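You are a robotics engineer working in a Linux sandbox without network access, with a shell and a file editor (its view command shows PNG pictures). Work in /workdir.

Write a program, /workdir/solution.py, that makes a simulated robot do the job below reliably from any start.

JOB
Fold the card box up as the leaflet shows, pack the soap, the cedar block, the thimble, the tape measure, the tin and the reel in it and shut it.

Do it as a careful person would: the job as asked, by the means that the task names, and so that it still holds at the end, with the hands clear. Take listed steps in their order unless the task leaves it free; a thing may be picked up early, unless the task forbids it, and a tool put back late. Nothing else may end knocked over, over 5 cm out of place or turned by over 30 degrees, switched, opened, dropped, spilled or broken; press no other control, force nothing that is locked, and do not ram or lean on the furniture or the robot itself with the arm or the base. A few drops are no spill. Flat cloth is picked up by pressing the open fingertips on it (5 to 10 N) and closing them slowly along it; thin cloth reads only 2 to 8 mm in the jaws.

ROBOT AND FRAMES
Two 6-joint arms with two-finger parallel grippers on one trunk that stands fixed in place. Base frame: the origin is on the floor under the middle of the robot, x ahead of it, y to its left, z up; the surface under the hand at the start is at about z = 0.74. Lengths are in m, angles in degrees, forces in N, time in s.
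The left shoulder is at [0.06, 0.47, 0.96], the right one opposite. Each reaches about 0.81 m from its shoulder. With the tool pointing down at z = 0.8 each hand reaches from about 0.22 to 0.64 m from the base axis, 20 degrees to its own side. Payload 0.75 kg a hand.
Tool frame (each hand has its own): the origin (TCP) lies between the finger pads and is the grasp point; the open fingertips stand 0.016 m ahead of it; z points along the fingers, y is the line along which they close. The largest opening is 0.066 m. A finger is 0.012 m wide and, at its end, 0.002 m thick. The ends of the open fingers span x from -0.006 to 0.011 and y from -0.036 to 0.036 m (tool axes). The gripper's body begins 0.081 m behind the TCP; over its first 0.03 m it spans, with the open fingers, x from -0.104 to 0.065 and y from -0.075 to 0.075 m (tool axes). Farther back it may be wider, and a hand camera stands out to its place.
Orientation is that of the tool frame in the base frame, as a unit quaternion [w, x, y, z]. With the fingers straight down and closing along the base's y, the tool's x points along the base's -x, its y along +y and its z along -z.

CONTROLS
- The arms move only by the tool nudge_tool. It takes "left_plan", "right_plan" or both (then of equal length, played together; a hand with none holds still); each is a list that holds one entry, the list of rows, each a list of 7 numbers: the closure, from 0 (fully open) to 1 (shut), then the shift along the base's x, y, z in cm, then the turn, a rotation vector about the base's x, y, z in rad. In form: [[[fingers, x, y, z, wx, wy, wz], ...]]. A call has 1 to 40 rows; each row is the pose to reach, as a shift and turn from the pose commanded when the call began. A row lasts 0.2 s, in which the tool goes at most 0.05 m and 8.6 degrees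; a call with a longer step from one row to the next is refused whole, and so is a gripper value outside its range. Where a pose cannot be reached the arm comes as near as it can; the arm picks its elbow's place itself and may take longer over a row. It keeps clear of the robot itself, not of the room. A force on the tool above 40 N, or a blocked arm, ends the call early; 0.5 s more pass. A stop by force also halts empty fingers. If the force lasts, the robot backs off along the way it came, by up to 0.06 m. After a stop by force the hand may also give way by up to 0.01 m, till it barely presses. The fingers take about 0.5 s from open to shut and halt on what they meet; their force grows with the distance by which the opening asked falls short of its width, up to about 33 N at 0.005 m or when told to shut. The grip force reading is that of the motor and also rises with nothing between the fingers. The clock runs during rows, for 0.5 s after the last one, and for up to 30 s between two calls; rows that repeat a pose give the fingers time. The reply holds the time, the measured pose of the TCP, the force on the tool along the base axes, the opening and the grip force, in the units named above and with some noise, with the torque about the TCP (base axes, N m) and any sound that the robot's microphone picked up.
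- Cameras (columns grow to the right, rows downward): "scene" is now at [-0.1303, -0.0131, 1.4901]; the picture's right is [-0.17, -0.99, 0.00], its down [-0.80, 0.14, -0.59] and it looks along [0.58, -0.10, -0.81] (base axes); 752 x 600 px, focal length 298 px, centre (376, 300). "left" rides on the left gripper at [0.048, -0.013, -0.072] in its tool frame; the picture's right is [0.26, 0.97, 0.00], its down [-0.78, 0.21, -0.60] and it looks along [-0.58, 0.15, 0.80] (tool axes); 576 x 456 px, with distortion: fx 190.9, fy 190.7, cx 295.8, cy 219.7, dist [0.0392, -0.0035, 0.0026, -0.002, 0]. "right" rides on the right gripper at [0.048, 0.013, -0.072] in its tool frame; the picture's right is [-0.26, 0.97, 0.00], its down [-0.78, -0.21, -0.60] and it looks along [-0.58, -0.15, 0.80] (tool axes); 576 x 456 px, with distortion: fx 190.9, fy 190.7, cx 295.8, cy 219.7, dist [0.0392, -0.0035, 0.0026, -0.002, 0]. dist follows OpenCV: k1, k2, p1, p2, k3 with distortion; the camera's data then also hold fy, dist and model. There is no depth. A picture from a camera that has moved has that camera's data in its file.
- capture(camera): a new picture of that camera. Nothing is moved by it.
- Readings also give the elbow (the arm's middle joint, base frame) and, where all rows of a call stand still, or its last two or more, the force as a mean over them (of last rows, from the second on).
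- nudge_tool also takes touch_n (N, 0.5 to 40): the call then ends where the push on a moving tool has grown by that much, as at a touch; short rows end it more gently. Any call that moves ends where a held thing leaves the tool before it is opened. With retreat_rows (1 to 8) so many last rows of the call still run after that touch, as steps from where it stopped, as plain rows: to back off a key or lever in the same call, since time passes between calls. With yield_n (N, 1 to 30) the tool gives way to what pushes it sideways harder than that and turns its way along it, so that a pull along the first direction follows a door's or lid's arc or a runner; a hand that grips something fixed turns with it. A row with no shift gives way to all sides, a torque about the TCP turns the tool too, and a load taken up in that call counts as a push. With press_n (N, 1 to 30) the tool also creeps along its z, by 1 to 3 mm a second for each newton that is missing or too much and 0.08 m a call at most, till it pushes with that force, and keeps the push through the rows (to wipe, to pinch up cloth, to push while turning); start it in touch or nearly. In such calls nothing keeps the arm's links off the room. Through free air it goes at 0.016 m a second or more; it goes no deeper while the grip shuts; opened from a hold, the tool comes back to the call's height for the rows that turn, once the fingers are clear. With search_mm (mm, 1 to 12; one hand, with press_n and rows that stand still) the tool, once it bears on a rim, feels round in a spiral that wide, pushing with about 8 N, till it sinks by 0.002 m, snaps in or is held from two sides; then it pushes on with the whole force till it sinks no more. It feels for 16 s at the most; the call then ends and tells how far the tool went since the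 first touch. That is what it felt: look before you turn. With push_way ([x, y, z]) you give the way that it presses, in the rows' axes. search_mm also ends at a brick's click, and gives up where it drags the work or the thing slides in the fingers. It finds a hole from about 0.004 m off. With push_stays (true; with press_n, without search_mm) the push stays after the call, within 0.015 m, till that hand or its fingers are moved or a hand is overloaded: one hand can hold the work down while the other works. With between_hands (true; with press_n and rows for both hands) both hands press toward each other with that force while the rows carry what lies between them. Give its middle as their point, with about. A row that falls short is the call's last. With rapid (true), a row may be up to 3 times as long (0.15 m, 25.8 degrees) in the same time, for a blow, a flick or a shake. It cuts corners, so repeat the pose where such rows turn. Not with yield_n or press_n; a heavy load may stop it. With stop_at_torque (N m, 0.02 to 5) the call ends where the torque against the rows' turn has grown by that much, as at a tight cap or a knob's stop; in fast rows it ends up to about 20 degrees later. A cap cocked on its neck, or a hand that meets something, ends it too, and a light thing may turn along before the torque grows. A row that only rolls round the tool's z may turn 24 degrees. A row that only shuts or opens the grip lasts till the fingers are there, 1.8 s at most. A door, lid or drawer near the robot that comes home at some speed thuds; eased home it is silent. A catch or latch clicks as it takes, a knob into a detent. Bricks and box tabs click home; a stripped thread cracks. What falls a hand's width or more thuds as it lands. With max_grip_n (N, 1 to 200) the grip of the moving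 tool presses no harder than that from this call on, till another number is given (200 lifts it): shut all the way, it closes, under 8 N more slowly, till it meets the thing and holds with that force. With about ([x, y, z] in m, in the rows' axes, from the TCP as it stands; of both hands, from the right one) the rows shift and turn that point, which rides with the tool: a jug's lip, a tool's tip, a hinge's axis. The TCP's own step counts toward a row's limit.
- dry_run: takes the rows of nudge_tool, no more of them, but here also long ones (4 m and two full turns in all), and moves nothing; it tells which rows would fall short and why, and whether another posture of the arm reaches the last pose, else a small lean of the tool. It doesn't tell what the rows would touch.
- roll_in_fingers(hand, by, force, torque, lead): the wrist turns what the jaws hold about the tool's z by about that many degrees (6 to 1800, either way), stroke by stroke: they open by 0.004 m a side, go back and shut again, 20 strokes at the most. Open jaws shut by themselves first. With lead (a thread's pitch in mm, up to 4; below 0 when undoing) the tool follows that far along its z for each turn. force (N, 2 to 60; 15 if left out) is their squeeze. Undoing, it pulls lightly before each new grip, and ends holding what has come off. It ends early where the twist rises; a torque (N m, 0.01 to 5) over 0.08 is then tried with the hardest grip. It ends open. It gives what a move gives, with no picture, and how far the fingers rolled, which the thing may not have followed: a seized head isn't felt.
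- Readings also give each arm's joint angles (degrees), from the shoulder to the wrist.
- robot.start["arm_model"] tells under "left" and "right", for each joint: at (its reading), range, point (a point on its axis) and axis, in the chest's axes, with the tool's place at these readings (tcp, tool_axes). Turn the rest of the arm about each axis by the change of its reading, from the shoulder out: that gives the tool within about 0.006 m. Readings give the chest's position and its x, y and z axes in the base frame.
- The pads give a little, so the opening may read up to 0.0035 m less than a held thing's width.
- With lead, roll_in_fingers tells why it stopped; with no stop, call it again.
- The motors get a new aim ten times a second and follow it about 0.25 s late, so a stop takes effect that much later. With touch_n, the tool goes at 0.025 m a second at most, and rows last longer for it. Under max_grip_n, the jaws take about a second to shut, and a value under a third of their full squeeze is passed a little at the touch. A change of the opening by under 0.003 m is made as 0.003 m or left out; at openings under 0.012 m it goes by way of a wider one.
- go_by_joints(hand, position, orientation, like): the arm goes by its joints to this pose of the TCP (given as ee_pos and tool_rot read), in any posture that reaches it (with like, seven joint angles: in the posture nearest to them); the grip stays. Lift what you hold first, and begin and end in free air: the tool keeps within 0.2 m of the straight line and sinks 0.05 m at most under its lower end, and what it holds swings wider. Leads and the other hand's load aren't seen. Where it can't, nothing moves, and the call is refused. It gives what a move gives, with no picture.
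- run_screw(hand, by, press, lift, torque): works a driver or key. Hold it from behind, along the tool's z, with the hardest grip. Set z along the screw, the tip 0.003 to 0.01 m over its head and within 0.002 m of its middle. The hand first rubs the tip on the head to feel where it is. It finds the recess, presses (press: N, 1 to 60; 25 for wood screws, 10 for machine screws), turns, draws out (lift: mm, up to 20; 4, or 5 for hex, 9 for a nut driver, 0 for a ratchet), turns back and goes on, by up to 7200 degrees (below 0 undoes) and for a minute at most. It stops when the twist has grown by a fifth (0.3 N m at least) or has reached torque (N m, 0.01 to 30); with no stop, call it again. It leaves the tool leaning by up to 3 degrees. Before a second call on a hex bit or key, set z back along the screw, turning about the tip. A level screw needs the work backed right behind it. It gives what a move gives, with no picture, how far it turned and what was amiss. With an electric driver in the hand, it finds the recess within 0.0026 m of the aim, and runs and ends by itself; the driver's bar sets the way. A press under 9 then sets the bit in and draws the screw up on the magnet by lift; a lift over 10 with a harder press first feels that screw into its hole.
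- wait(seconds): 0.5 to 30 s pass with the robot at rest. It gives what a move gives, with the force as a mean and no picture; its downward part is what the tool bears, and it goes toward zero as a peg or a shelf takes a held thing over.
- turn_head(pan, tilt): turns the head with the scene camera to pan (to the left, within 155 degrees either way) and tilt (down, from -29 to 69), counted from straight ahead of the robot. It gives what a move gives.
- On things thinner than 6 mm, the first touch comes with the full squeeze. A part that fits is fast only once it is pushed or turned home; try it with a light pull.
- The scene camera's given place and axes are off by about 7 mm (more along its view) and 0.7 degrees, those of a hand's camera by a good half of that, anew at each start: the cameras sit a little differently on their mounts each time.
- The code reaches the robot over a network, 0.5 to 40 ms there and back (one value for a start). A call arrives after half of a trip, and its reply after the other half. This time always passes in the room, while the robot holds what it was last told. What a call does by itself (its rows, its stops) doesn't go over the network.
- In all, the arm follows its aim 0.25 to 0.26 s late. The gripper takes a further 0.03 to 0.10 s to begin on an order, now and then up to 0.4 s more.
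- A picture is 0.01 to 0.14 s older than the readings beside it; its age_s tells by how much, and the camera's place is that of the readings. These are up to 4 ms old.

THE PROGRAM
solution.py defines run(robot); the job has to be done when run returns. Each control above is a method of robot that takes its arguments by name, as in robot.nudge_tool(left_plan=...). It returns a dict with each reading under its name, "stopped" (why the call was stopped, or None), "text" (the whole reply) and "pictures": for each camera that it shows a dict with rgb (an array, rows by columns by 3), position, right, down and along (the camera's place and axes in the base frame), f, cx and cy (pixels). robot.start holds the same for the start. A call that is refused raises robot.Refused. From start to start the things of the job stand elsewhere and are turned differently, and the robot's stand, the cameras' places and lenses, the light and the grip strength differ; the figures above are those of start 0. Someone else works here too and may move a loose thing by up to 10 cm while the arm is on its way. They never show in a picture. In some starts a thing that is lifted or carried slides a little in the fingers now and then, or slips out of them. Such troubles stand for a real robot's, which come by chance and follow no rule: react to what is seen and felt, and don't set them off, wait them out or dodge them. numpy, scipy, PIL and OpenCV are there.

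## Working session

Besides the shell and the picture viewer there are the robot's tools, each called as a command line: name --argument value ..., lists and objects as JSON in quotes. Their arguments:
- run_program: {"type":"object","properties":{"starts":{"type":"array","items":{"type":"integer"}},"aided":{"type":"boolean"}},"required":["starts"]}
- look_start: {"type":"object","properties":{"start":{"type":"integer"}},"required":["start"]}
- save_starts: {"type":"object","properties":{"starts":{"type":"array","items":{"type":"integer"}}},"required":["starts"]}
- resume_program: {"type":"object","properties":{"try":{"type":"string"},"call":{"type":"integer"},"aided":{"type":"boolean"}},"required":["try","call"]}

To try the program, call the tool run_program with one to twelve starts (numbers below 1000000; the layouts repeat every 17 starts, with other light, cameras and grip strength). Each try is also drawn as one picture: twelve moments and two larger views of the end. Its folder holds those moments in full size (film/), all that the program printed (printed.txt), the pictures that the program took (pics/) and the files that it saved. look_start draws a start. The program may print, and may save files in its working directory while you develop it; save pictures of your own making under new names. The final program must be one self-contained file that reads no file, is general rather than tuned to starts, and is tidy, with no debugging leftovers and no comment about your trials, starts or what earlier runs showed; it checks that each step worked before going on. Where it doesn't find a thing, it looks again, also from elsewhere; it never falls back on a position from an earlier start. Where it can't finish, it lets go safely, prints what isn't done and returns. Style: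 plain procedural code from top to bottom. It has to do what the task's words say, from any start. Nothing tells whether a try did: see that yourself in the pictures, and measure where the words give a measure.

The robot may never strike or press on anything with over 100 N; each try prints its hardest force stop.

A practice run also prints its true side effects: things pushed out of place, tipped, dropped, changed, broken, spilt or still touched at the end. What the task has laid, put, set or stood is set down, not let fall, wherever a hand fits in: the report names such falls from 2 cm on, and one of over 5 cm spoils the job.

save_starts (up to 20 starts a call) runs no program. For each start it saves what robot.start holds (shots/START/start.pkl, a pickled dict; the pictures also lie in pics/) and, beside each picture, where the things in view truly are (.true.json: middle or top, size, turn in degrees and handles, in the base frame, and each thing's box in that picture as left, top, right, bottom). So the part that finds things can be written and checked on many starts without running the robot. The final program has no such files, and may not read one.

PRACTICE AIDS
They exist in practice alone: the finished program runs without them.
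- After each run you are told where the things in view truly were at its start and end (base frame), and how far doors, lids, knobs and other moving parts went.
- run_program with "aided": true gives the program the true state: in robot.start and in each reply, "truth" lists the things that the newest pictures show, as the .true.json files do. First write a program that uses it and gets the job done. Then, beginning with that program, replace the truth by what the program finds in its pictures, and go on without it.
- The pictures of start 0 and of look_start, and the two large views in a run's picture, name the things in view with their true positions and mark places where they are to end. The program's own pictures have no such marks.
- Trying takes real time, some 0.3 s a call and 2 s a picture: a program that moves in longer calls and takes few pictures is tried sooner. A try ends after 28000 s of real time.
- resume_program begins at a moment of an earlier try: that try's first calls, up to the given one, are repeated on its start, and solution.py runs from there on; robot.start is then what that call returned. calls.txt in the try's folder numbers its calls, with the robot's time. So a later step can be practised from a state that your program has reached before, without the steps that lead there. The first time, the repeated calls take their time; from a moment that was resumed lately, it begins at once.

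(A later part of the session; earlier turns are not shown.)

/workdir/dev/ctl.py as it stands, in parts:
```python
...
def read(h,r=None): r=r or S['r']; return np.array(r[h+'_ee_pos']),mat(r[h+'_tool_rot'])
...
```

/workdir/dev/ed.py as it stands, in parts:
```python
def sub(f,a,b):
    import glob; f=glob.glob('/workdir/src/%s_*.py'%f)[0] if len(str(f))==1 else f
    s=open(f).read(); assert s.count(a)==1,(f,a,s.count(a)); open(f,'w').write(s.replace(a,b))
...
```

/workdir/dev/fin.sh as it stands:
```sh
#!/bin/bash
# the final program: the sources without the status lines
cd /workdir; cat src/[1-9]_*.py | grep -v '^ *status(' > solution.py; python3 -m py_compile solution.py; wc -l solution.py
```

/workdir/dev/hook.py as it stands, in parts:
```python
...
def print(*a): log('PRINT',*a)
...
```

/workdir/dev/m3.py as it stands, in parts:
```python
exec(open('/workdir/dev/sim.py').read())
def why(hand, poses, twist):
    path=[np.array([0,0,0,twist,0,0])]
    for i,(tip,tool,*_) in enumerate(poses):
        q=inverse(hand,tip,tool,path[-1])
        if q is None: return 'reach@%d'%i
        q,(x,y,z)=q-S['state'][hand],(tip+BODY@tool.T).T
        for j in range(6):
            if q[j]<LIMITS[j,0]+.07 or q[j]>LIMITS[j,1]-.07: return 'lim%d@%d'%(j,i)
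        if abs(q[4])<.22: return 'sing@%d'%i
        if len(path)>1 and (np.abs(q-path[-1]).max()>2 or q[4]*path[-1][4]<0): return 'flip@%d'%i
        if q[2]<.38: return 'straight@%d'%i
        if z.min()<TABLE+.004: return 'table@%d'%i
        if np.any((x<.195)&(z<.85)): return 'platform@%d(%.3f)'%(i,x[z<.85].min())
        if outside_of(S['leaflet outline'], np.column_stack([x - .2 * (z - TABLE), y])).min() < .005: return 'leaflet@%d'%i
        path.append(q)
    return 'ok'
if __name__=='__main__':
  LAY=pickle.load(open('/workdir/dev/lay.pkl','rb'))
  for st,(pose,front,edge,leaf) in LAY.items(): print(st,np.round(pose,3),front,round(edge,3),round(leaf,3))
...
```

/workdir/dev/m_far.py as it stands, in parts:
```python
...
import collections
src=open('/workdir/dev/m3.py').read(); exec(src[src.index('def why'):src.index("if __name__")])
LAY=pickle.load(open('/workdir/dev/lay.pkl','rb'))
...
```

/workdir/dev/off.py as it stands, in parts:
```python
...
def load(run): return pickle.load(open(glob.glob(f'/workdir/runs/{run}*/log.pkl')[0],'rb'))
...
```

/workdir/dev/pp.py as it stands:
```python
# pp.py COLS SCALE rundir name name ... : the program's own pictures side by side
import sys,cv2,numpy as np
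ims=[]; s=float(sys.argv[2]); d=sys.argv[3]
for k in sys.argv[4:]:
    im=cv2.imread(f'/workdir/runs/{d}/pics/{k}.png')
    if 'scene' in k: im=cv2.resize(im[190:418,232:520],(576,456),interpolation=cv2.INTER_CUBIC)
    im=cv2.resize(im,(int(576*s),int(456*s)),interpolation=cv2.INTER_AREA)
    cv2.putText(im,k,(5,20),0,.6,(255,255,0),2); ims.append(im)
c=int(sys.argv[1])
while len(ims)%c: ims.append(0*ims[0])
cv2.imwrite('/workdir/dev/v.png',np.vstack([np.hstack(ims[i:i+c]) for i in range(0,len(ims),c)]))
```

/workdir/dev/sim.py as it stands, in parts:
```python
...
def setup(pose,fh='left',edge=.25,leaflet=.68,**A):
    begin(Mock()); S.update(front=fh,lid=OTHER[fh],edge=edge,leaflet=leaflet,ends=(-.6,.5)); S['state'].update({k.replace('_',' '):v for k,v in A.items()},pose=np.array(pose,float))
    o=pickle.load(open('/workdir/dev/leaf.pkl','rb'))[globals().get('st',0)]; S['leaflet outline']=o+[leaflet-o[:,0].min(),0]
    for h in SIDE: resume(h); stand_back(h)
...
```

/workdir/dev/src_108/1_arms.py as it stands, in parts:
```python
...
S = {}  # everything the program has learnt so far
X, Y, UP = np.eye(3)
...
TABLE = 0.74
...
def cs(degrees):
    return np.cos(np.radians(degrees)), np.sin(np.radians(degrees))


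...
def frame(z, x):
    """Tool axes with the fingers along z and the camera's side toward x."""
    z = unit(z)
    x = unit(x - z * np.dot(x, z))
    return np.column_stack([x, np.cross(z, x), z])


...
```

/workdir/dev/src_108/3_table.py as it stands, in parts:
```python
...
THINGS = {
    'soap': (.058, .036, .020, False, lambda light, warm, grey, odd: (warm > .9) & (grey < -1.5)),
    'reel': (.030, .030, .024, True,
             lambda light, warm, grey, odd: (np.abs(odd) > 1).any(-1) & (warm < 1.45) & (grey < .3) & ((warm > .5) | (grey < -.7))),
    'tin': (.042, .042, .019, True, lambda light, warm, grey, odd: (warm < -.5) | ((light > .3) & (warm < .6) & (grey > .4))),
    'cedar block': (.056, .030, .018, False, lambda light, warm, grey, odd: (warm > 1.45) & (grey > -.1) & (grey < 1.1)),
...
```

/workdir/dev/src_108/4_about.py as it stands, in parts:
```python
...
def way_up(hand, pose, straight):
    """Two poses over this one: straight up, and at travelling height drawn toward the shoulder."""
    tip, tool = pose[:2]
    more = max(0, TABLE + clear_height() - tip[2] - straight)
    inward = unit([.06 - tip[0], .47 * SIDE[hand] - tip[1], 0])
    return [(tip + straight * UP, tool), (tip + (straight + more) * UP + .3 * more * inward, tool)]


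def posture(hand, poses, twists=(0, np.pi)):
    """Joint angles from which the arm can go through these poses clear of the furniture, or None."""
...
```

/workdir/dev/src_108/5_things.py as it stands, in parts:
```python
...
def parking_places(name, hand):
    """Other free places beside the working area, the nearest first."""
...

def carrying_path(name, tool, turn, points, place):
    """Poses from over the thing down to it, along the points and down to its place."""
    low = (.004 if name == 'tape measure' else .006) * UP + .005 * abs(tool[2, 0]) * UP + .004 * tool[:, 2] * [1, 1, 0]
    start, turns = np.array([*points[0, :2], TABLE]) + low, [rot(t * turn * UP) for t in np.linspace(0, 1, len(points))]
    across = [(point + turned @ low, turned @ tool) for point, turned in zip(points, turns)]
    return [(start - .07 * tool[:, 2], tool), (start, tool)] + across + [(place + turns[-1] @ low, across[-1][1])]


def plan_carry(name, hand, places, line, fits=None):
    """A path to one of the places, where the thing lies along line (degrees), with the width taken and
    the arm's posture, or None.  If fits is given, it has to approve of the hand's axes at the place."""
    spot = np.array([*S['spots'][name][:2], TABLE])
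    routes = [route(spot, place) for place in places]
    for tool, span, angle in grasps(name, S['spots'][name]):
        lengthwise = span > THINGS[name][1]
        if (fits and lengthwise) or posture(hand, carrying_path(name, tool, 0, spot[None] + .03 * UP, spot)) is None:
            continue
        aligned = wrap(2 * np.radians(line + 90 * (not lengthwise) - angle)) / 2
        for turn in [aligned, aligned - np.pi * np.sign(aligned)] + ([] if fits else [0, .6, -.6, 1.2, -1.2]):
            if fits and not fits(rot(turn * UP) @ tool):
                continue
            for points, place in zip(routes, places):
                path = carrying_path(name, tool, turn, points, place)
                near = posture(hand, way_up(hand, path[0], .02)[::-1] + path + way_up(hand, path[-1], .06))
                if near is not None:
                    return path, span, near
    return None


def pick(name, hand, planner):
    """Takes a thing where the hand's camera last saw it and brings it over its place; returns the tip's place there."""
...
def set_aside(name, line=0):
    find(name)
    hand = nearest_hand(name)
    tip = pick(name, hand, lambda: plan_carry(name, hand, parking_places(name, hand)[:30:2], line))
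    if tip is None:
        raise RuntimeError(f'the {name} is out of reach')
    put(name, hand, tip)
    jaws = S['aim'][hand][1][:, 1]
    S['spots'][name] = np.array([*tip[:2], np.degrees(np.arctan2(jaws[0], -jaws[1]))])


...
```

```bash
cd /workdir && python3 dev/pp.py 3 .75 108_start222 633_scene 634_left 645_left 658_scene 659_left 662_left; cp dev/v.png dev/v1.png; sed -n '/^SLOTS/,/^def lower_fingertip/p' src/8_lid.py | head -120
```

```text
SLOTS = {'soap': (-.051, 'left'), 'reel': (.009, 'left'), 'tin': (.059, 'left'),
         'cedar block': (-.051, 'right'), 'tape measure': (.013, 'right'), 'thimble': (.065, 'right')}


def place_box(y=0):
    tow(.40, y, 0)
    let_go(S['front'])
    spot_things(overview())
    return True


def uncover(name):
    """Tows the box away from a thing that lies too close to it or under the lid, sets that aside and tows the box back."""
    if abs(S['state']['pose'][1]) < .04:
        place_box(-.07 if name in S['spots'] and nearest_hand(name) == S['front'] else .18)
    if seek(name) and not is_on_card(name):
        set_aside(name)
    place_box()


def pack(name):
    """Lays a thing in its place in the box, clear of where wings and flap will come."""
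    x, row = SLOTS[name]
    slot = x, -.023 if row == S['front'] else .034, CARD

    def fits(tool):
        lean = -tool[:, 2] @ toward(X)
        return abs(lean) < .36 and abs(x + .047 * lean) < .074

    if (name in S['on_the_way'] and name not in S['spots']) or S['state']['back'] < 10:  # the lid sinks under what lies on it
        watch_lid()
    if abs(S['state']['pose'][1]) > .04 or not seek(name) or is_hemmed_in(name):
        uncover(name)
    if name in S['on_the_way'] and (name not in S['spots'] or S['troubles'] > 4):
        S['spots'].pop(name, None)  # if it lies on the lid, it slides in as the box is shut
        S['packed'][name] = slot
        return True
    find(name)
    hand, planned = nearest_hand(name), at(*slot)
    line = np.degrees(np.arctan2(*toward(X)[1::-1]))

    def planner():
        stays = is_in_box(name) and (S['troubles'] > 1 or np.linalg.norm(S['spots'][name][:2] - planned[:2]) < .015)
        return None if stays or is_hemmed_in(name) else plan_carry(name, hand, [planned], line, fits)

    stand_back(OTHER[hand])
    tip = pick(name, hand, planner)
    if tip is not None:
        look([hand])
        put(name, hand, tip + at(*slot) - planned)
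    elif is_in_box(name):
        slot = in_box_frame([*S['spots'].pop(name)[:2], TABLE + CARD])
        S['on_the_way'].discard(name)
    else:
        return None if is_hemmed_in(name) else set_aside(name, S['spots'][name][2] + 50)
    S['packed'][name] = slot
    return True


def lower_lid():
    """The lid hand brings the lid over, while the front hand braces the box on its front wall.
    It ends astride the lid's crease: one finger holds the lid down, the other backs the box."""
    hand, helper = S['lid'], S['front']
    watch_lid()
    back, lid = S['state']['back'], max(S['state']['lid'], 8 - S['state']['back'])

    def braces(slope):
        return [slanted(y, z, slope, .01, -press * UP)
                for y, z, press in ((-.095, .05, 0), (-.083, .05, 0), (-.083, .0425, 0), (-.083, .0425, 16))]

    def poses(option):
        low, side = option

        def on_lid(back, lid, push, gap=0, back_off=0):
            (axes, origin), turn = panel('lid', {'back': back, 'lid': lid}), back + lid
            c, s = cs(np.interp(turn, [37, 100, 130, 156], [low, 38, 55, 57]))
            point = axes @ [0, .1297 + np.interp(turn, [95, 138], [.135, .055]), -.001 - gap] + origin + back_off * Y
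            opening = np.interp(turn, [15, 30, 60, 100], [.002, .03, .03, OPEN])
            return grip(point, -Y * c - UP * s, Y * s - UP * c, opening, side * X, push * axes[:, 2])

        def on_wall(back, push, slope=low + 10, opening=.03, back_off=0):
            (axes, origin), (c, s) = panel('back', {'back': back}), cs(slope)
            return grip(axes @ [0, .1235, 0] + origin + back_off * Y, -Y * c - UP * s, UP * c - Y * s, opening, side * X, -push * Y)

        if lid > 32 and back > 38:  # the wings of a lid so bent catch on the back ears unless the wall comes up first
            return ([on_wall(back, 0, back_off=.045)] + [on_wall(*terms) for terms in np.linspace((back, 0), (90, 11), 8)]
                    + [on_wall(90, 10, 40, .06), on_wall(90, 8, 52, OPEN), on_wall(90, 5, 58, OPEN), on_lid(88, 68, 2)])
        return ([on_lid(back, lid, 0, .015, .08), on_lid(back, lid, 0, .015)] + [on_lid(a, lid + 8, 1) for a in np.linspace(back, 86, 7)]
                + [on_lid(a, b, 2) for a, b in np.linspace((86, lid + 10), (88, 68), 16)])

    move({helper: approach(helper, (45, 52, 38), braces, .006, .07)[1:]}, step=.004)
    path = approach(hand, [(low, side) for side in (1, -1) for low in (20, 28, 14, 35, 40)], poses, 0, .1)
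    S['state'].update(back=54, lid=50)
    move({hand: path[:9]}, step=.015)
    status(hand, 'raised back')
    move({hand: path[9:]}, step=.008)
    S['state'].update(back=89, lid=64)
    go(helper, push=NONE)
    status(helper, 'lowered')
    move({helper: [slanted(-.097, .05, 45, .01), slanted(-.14, .07, 48, .01)]}, step=.008)
    confirm(SIDE, ['lid', 'flap'])


def outside(name, place, lid, flap=90, gap=0):
    """A point on the middle line of the lid or its flap, while the back wall stands upright."""
    axes, origin = panel(name, {'back': 90, 'lid': lid, 'flap': flap})
    return axes @ [0, place, -gap] + origin


def fork(low, high, push=NONE):
    """The pose with the fingertips at these two points of the box's middle plane."""
    return grip(low, np.cross(high - low, X), high - low, np.linalg.norm(high - low), X, push)


def lower_fingertip(hand):
```

View /workdir/dev/v1.png

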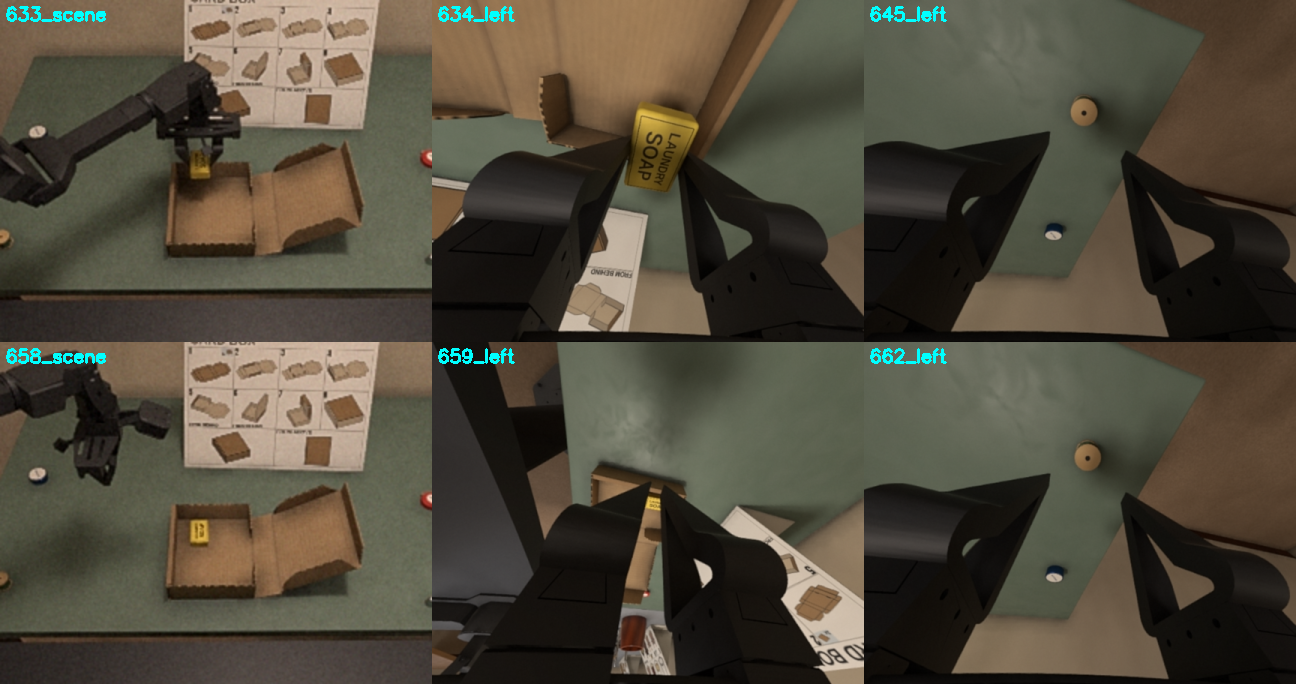

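```bash
cd /workdir && cat > dev/m_far2.py <<'EOF'
exec(open('/workdir/dev/sim.py').read())
src=open('/workdir/dev/m3.py').read(); exec(src[src.index('def why'):src.index("if __name__")].replace('LIMITS[j,1]-.07','LIMITS[j,1]-(.035 if j==1 else .07)'))
LAY=pickle.load(open('/workdir/dev/lay.pkl','rb')); st=13
pose,front,edge,leaf=LAY[st]; setup(pose,front,edge,leaf+.2); hand='left'
for tilt in (38,42,45,47,49,50,52):
  for off in (0,7.5):
    out=np.array([*cs(-38),0]); f=np.array([*cs(-38+off),0]); jaws=np.cross(UP,f); fingers=f*cs(tilt)[1]-UP*cs(tilt)[0]
    res=[]
    for s in (1,-1):
        tool=frame(fingers,s*np.cross(jaws,fingers)); ok=[]
        for r in np.arange(.70,.76,.001):
            spot=np.array([.06,.47,TABLE])+r*out; P=carrying_path('reel',tool,0,spot[None]+.03*UP,spot); P=way_up(hand,P[0],.02)[::-1]+P
            if posture(hand,P) is not None: ok.append(r)
        res.append((round(ok[0],3),round(ok[-1],3)) if ok else [why(hand,P,t) for t in (0,np.pi)])
    print(tilt,off,res)
EOF
python3 dev/m_far2.py | sed 's/np.float64//g'
```

```text
38 0 [((0.7), (0.712)), ['lim5@0', 'lim3@0']]
38 7.5 [((0.7), (0.711)), ((0.7), (0.714))]
42 0 [((0.7), (0.72)), ['lim5@0', 'lim3@0']]
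42 7.5 [((0.7), (0.719)), ((0.7), (0.722))]
45 0 [((0.715), (0.726)), ['lim5@0', 'lim3@0']]
45 7.5 [((0.7), (0.724)), ((0.704), (0.726))]
47 0 [['reach@3', 'lim3@0'], ['lim5@0', 'lim3@0']]
47 7.5 [((0.718), (0.727)), ['reach@3', 'reach@3']]
49 0 [['lim1@3', 'lim3@0'], ['lim5@0', 'lim3@0']]
49 7.5 [['reach@3', 'reach@3'], ['lim1@3', 'lim1@3']]
50 0 [['sing@2', 'lim3@0'], ['lim5@0', 'lim3@0']]
50 7.5 [['lim1@3', 'lim1@3'], ['lim1@3', 'lim1@3']]
52 0 [['sing@1', 'lim3@0'], ['lim5@0', 'lim3@0']]
52 7.5 [['sing@2', 'sing@2'], ['sing@1', 'sing@1']]
```

```bash
cd /workdir && cat > dev/m_far2.py <<'EOF'
exec(open('/workdir/dev/sim.py').read())
LAY=pickle.load(open('/workdir/dev/lay.pkl','rb')); st=13
pose,front,edge,leaf=LAY[st]; setup(pose,front,edge,leaf+.2); hand='left'
for tilt in (45,49,52,55,58):
  row=[]
  for off in (0,3,6,9,12,15,20):
    out=np.array([*cs(-38),0]); f=np.array([*cs(-38+off),0]); jaws=np.cross(UP,f); fingers=f*cs(tilt)[1]-UP*cs(tilt)[0]
    ok=[0]
    for s in (1,-1):
        tool=frame(fingers,s*np.cross(jaws,fingers))
        for r in np.arange(.70,.76,.001):
            spot=np.array([.06,.47,TABLE])+r*out; P=carrying_path('reel',tool,0,spot[None]+.03*UP,spot); P=way_up(hand,P[0],.02)[::-1]+P
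            if posture(hand,P) is not None: ok.append(r)
    row.append('%.3f'%max(ok))
  print(tilt,row)
EOF
python3 dev/m_far2.py | sed 's/np.float64//g'
```

```text
45 ['0.726', '0.725', '0.727', '0.726', '0.724', '0.721', '0.717']
49 ['0.000', '0.000', '0.000', '0.729', '0.727', '0.724', '0.719']
52 ['0.000', '0.000', '0.000', '0.000', '0.730', '0.727', '0.722']
55 ['0.000', '0.000', '0.000', '0.000', '0.732', '0.729', '0.723']
58 ['0.000', '0.000', '0.000', '0.000', '0.733', '0.730', '0.724']
```

```bash
cd /workdir && cat dev/ed.py && cat > /tmp/e1.py <<'EOF'
exec(open('dev/ed.py').read())
sub(5,'''def carrying_path(name, tool, turn, points, place):
    """Poses from over the thing down to it, along the points and down to its place."""
    low = (.004 if name == 'tape measure' else .006) * UP + .005 * abs(tool[2, 0]) * UP + .004 * tool[:, 2] * [1, 1, 0]
''','''def carrying_path(tool, low, turn, points, place):
    """Poses from over the thing down to it, along the points and down to its place; low leads from its foot to the tips."""
''')
sub(5,'''def plan_carry(name, hand, places, line, fits=None):''','''def plan_carry(name, hand, places, line, fits=None, depth=.004):''')
sub(5,'''        lengthwise = span > THINGS[name][1]
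        if (fits and lengthwise) or posture(hand, carrying_path(name, tool, 0, spot[None] + .03 * UP, spot)) is None:
''','''        lengthwise = span > THINGS[name][1]
        low = ((.004 if name == 'tape measure' else .006) + .005 * abs(tool[2, 0])) * UP + depth * tool[:, 2] * [1, 1, 0]
        if (fits and lengthwise) or posture(hand, carrying_path(tool, low, 0, spot[None] + .03 * UP, spot)) is None:
''')
sub(5,'''path = carrying_path(name, tool, turn, points, place)''','''path = carrying_path(tool, low, turn, points, place)''')
sub(5,'''    tip = pick(name, hand, lambda: plan_carry(name, hand, parking_places(name, hand)[:30:2], line))
''','''
    def planner():
        for depth in (.004, 0, -.004, -.009):  # at the end of the arm's reach, a thing is taken short of its middle
            plan = plan_carry(name, hand, parking_places(name, hand)[:30:2], line, depth=depth)
            if plan:
                return plan
        return None

    tip = pick(name, hand, planner)
''')
sub(5,'''    S['spots'][name] = np.array([*tip[:2], np.degrees(np.arctan2(jaws[0], -jaws[1]))])''','''    S['spots'][name] = np.array([*tip[:2], np.degrees(np.arctan2(jaws[0], -jaws[1]))])''')
EOF
python3 /tmp/e1.py; grep -n carrying_path src/*.py
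sed -i 's/^def PLAN.*/def PLAN(name,hand): return next(filter(None,(plan_carry(name,hand,parking_places(name,hand)[:30:2],0,depth=d) for d in (.004,0,-.004,-.009))),None)/' dev/m_dist.py; head -5 dev/off.py; python3 dev/m_dist.py | sed 's/np.float64//g'
```

```text
def sub(f,a,b):
    import glob; f=glob.glob('/workdir/src/%s_*.py'%f)[0] if len(str(f))==1 else f
    s=open(f).read(); assert s.count(a)==1,(f,a,s.count(a)); open(f,'w').write(s.replace(a,b))
def func(f,name,new):
    import glob,re; f=glob.glob('/workdir/src/%s_*.py'%f)[0]; s=open(f).read(); i=s.index('\ndef %s('%name)+1
    m=re.search(r'\n\n\n(?=\S)',s[i:]); j=i+m.start() if m else len(s.rstrip('\n')); open(f,'w').write(s[:i]+new.strip('\n')+s[j:])
src/5_things.py:94:def carrying_path(tool, low, turn, points, place):
src/5_things.py:109:        if (fits and lengthwise) or posture(hand, carrying_path(tool, low, 0, spot[None] + .03 * UP, spot)) is None:
src/5_things.py:116:                path = carrying_path(tool, low, turn, points, place)
# offline helpers: load the sources, feed logged pictures
import sys,glob,pickle,time,json,numpy as np
np.set_printoptions(precision=3,suppress=True,linewidth=200)
for f in sorted(glob.glob('/workdir/src/[1-9]_*.py')): exec(compile(open(f).read(),f,'exec'))
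class Feed:
558 7 max start dist [(0.629), (0.638), (0.64), (0.644), (0.652), (0.659), (0.663), (0.685), (0.686), (0.688), (0.694), (0.703)] max t 0.3
(0, 'thimble', (0.663), [0.806, -0.39, 52.358], (0.75), False, 0.3)
(2, 'thimble', (0.686), [0.648, -0.008, 145.93], (0.748), False, 0.3)
(11, 'thimble', (0.703), [0.663, 0.022, -53.06], (0.752), False, 0.3)
(11, 'tin', (0.688), [0.815, 0.343, 22.273], (0.766), False, 0.3)
(11, 'tin', (0.688), [0.795, 0.403, 43.343], (0.738), False, 0.3)
(11, 'tin', (0.688), [0.812, 0.318, 26.832], (0.767), False, 0.3)
(13, 'reel', (0.694), [0.644, 0.016, 40.551], (0.739), False, 0.3)
```

```bash
cd /workdir && for s in 212 214 216 219 220 221; do echo == $s; cat runs/108_start$s/printed.txt | cut -c1-220; done; grep -h "left the tool" runs/*/printed.txt | grep -v "^[0-9 ]" | cut -c1-120 | sort | uniq -c | sort -rn | head -20; grep -l "left the tool" runs/*/printed.txt
```

```text
== 212
clear table: the tin is not in the fingers
The box is folded and shut.
All things are packed.
== 214
pack tape measure: stopped in row 6 (right hand): the held thing left the tool; the commanded pose is now the measured one
The box is folded and shut.
All things are packed.
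== 216
clear table: the soap is not in the fingers
pack cedar block: stopped in row 5 (right hand): the held thing left the tool; the commanded pose is now the measured one
The box is folded and shut.
All things are packed.
== 219
fold ear near back ear: go_by_joints refused: it found no way there; nothing moved
pack soap: stopped in row 9 (left hand): the held thing left the tool; the commanded pose is now the measured one
The box is folded and shut.
All things are packed.
== 220
clear table: the tape measure is not in the fingers
The box is folded and shut.
All things are packed.
== 221
fold side far: the box has moved
pack tin: the tin is not in the fingers
The box is folded and shut.
All things are packed.
      1 pack tape measure: stopped in row 6 (right hand): the held thing left the tool; the commanded pose is now the measured o
      1 pack soap: stopped in row 9 (left hand): the held thing left the tool; the commanded pose is now the measured one
      1 pack soap: stopped in row 5 (left hand): the held thing left the tool; the commanded pose is now the measured one
      1 pack soap: stopped in row 10 (left hand): the held thing left the tool; the commanded pose is now the measured one
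      1 pack cedar block: stopped in row 5 (right hand): the held thing left the tool; the commanded pose is now the measured on
      1 pack cedar block: stopped in row 15 (right hand): the held thing left the tool; the commanded pose is now the measured o
      1 clear table: stopped in row 6 (right hand): the held thing left the tool; the commanded pose is now the measured one
      1 clear table: stopped in row 1 (left hand): the held thing left the tool; the commanded pose is now the measured one
runs/104_start203/printed.txt
runs/104_start208/printed.txt
runs/104_start211/printed.txt
runs/108_start214/printed.txt
runs/108_start216/printed.txt
runs/108_start219/printed.txt
```

```bash
cd /workdir && python3 dev/m_all.py 1 | grep -E '^[0-9]' | cut -c1-150; dev/fin.sh; python3 -m pyflakes solution.py 2>&1 | head; diff dev/final_108.py solution.py; cp solution.py dev/final_109.py; rm -rf dev/src_109; cp -r src dev/src_109
```

```text
0 ok 1131 s 501 calls 4 0 cpu 3
1 ok 1139 s 500 calls 4 0 cpu 3
2 ok 1146 s 508 calls 4 0 cpu 4
3 ok 1165 s 523 calls 6 0 cpu 4
4 ok 1169 s 524 calls 5 0 cpu 4
5 ok 1155 s 512 calls 4 0 cpu 3
6 ok 1113 s 490 calls 3 0 cpu 3
7 ok 1149 s 513 calls 5 0 cpu 3
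8 ok 1112 s 491 calls 3 0 cpu 3
9 ok 1153 s 512 calls 4 0 cpu 3
10 ok 1120 s 492 calls 2 0 cpu 3
11 ok 1149 s 510 calls 4 1 cpu 4
12 ok 1143 s 512 calls 4 0 cpu 3
13 ok 1142 s 503 calls 3 1 cpu 5
14 ok 1114 s 491 calls 3 0 cpu 3
15 ok 1118 s 491 calls 3 0 cpu 3
16 ok 1138 s 501 calls 4 0 cpu 4
1904 solution.py
python3.13: No module named pyflakes
997,999c997,998
< def carrying_path(name, tool, turn, points, place):
<     """Poses from over the thing down to it, along the points and down to its place."""
<     low = (.004 if name == 'tape measure' else .006) * UP + .005 * abs(tool[2, 0]) * UP + .004 * tool[:, 2] * [1, 1, 0]
---
> def carrying_path(tool, low, turn, points, place):
>     """Poses from over the thing down to it, along the points and down to its place; low leads from its foot to the tips."""
1005c1004
< def plan_carry(name, hand, places, line, fits=None):
---
> def plan_carry(name, hand, places, line, fits=None, depth=.004):
1012c1011,1012
<         if (fits and lengthwise) or posture(hand, carrying_path(name, tool, 0, spot[None] + .03 * UP, spot)) is None:
---
>         low = ((.004 if name == 'tape measure' else .006) + .005 * abs(tool[2, 0])) * UP + depth * tool[:, 2] * [1, 1, 0]
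>         if (fits and lengthwise) or posture(hand, carrying_path(tool, low, 0, spot[None] + .03 * UP, spot)) is None:
1019c1019
<                 path = carrying_path(name, tool, turn, points, place)
---
>                 path = carrying_path(tool, low, turn, points, place)
1081c1081,1089
<     tip = pick(name, hand, lambda: plan_carry(name, hand, parking_places(name, hand)[:30:2], line))
---
> 
>     def planner():
>         for depth in (.004, 0, -.004, -.009):  # at the end of the arm's reach, a thing is taken short of its middle
>             plan = plan_carry(name, hand, parking_places(name, hand)[:30:2], line, depth=depth)
>             if plan:
>                 return plan
>         return None
> 
>     tip = pick(name, hand, planner)
```

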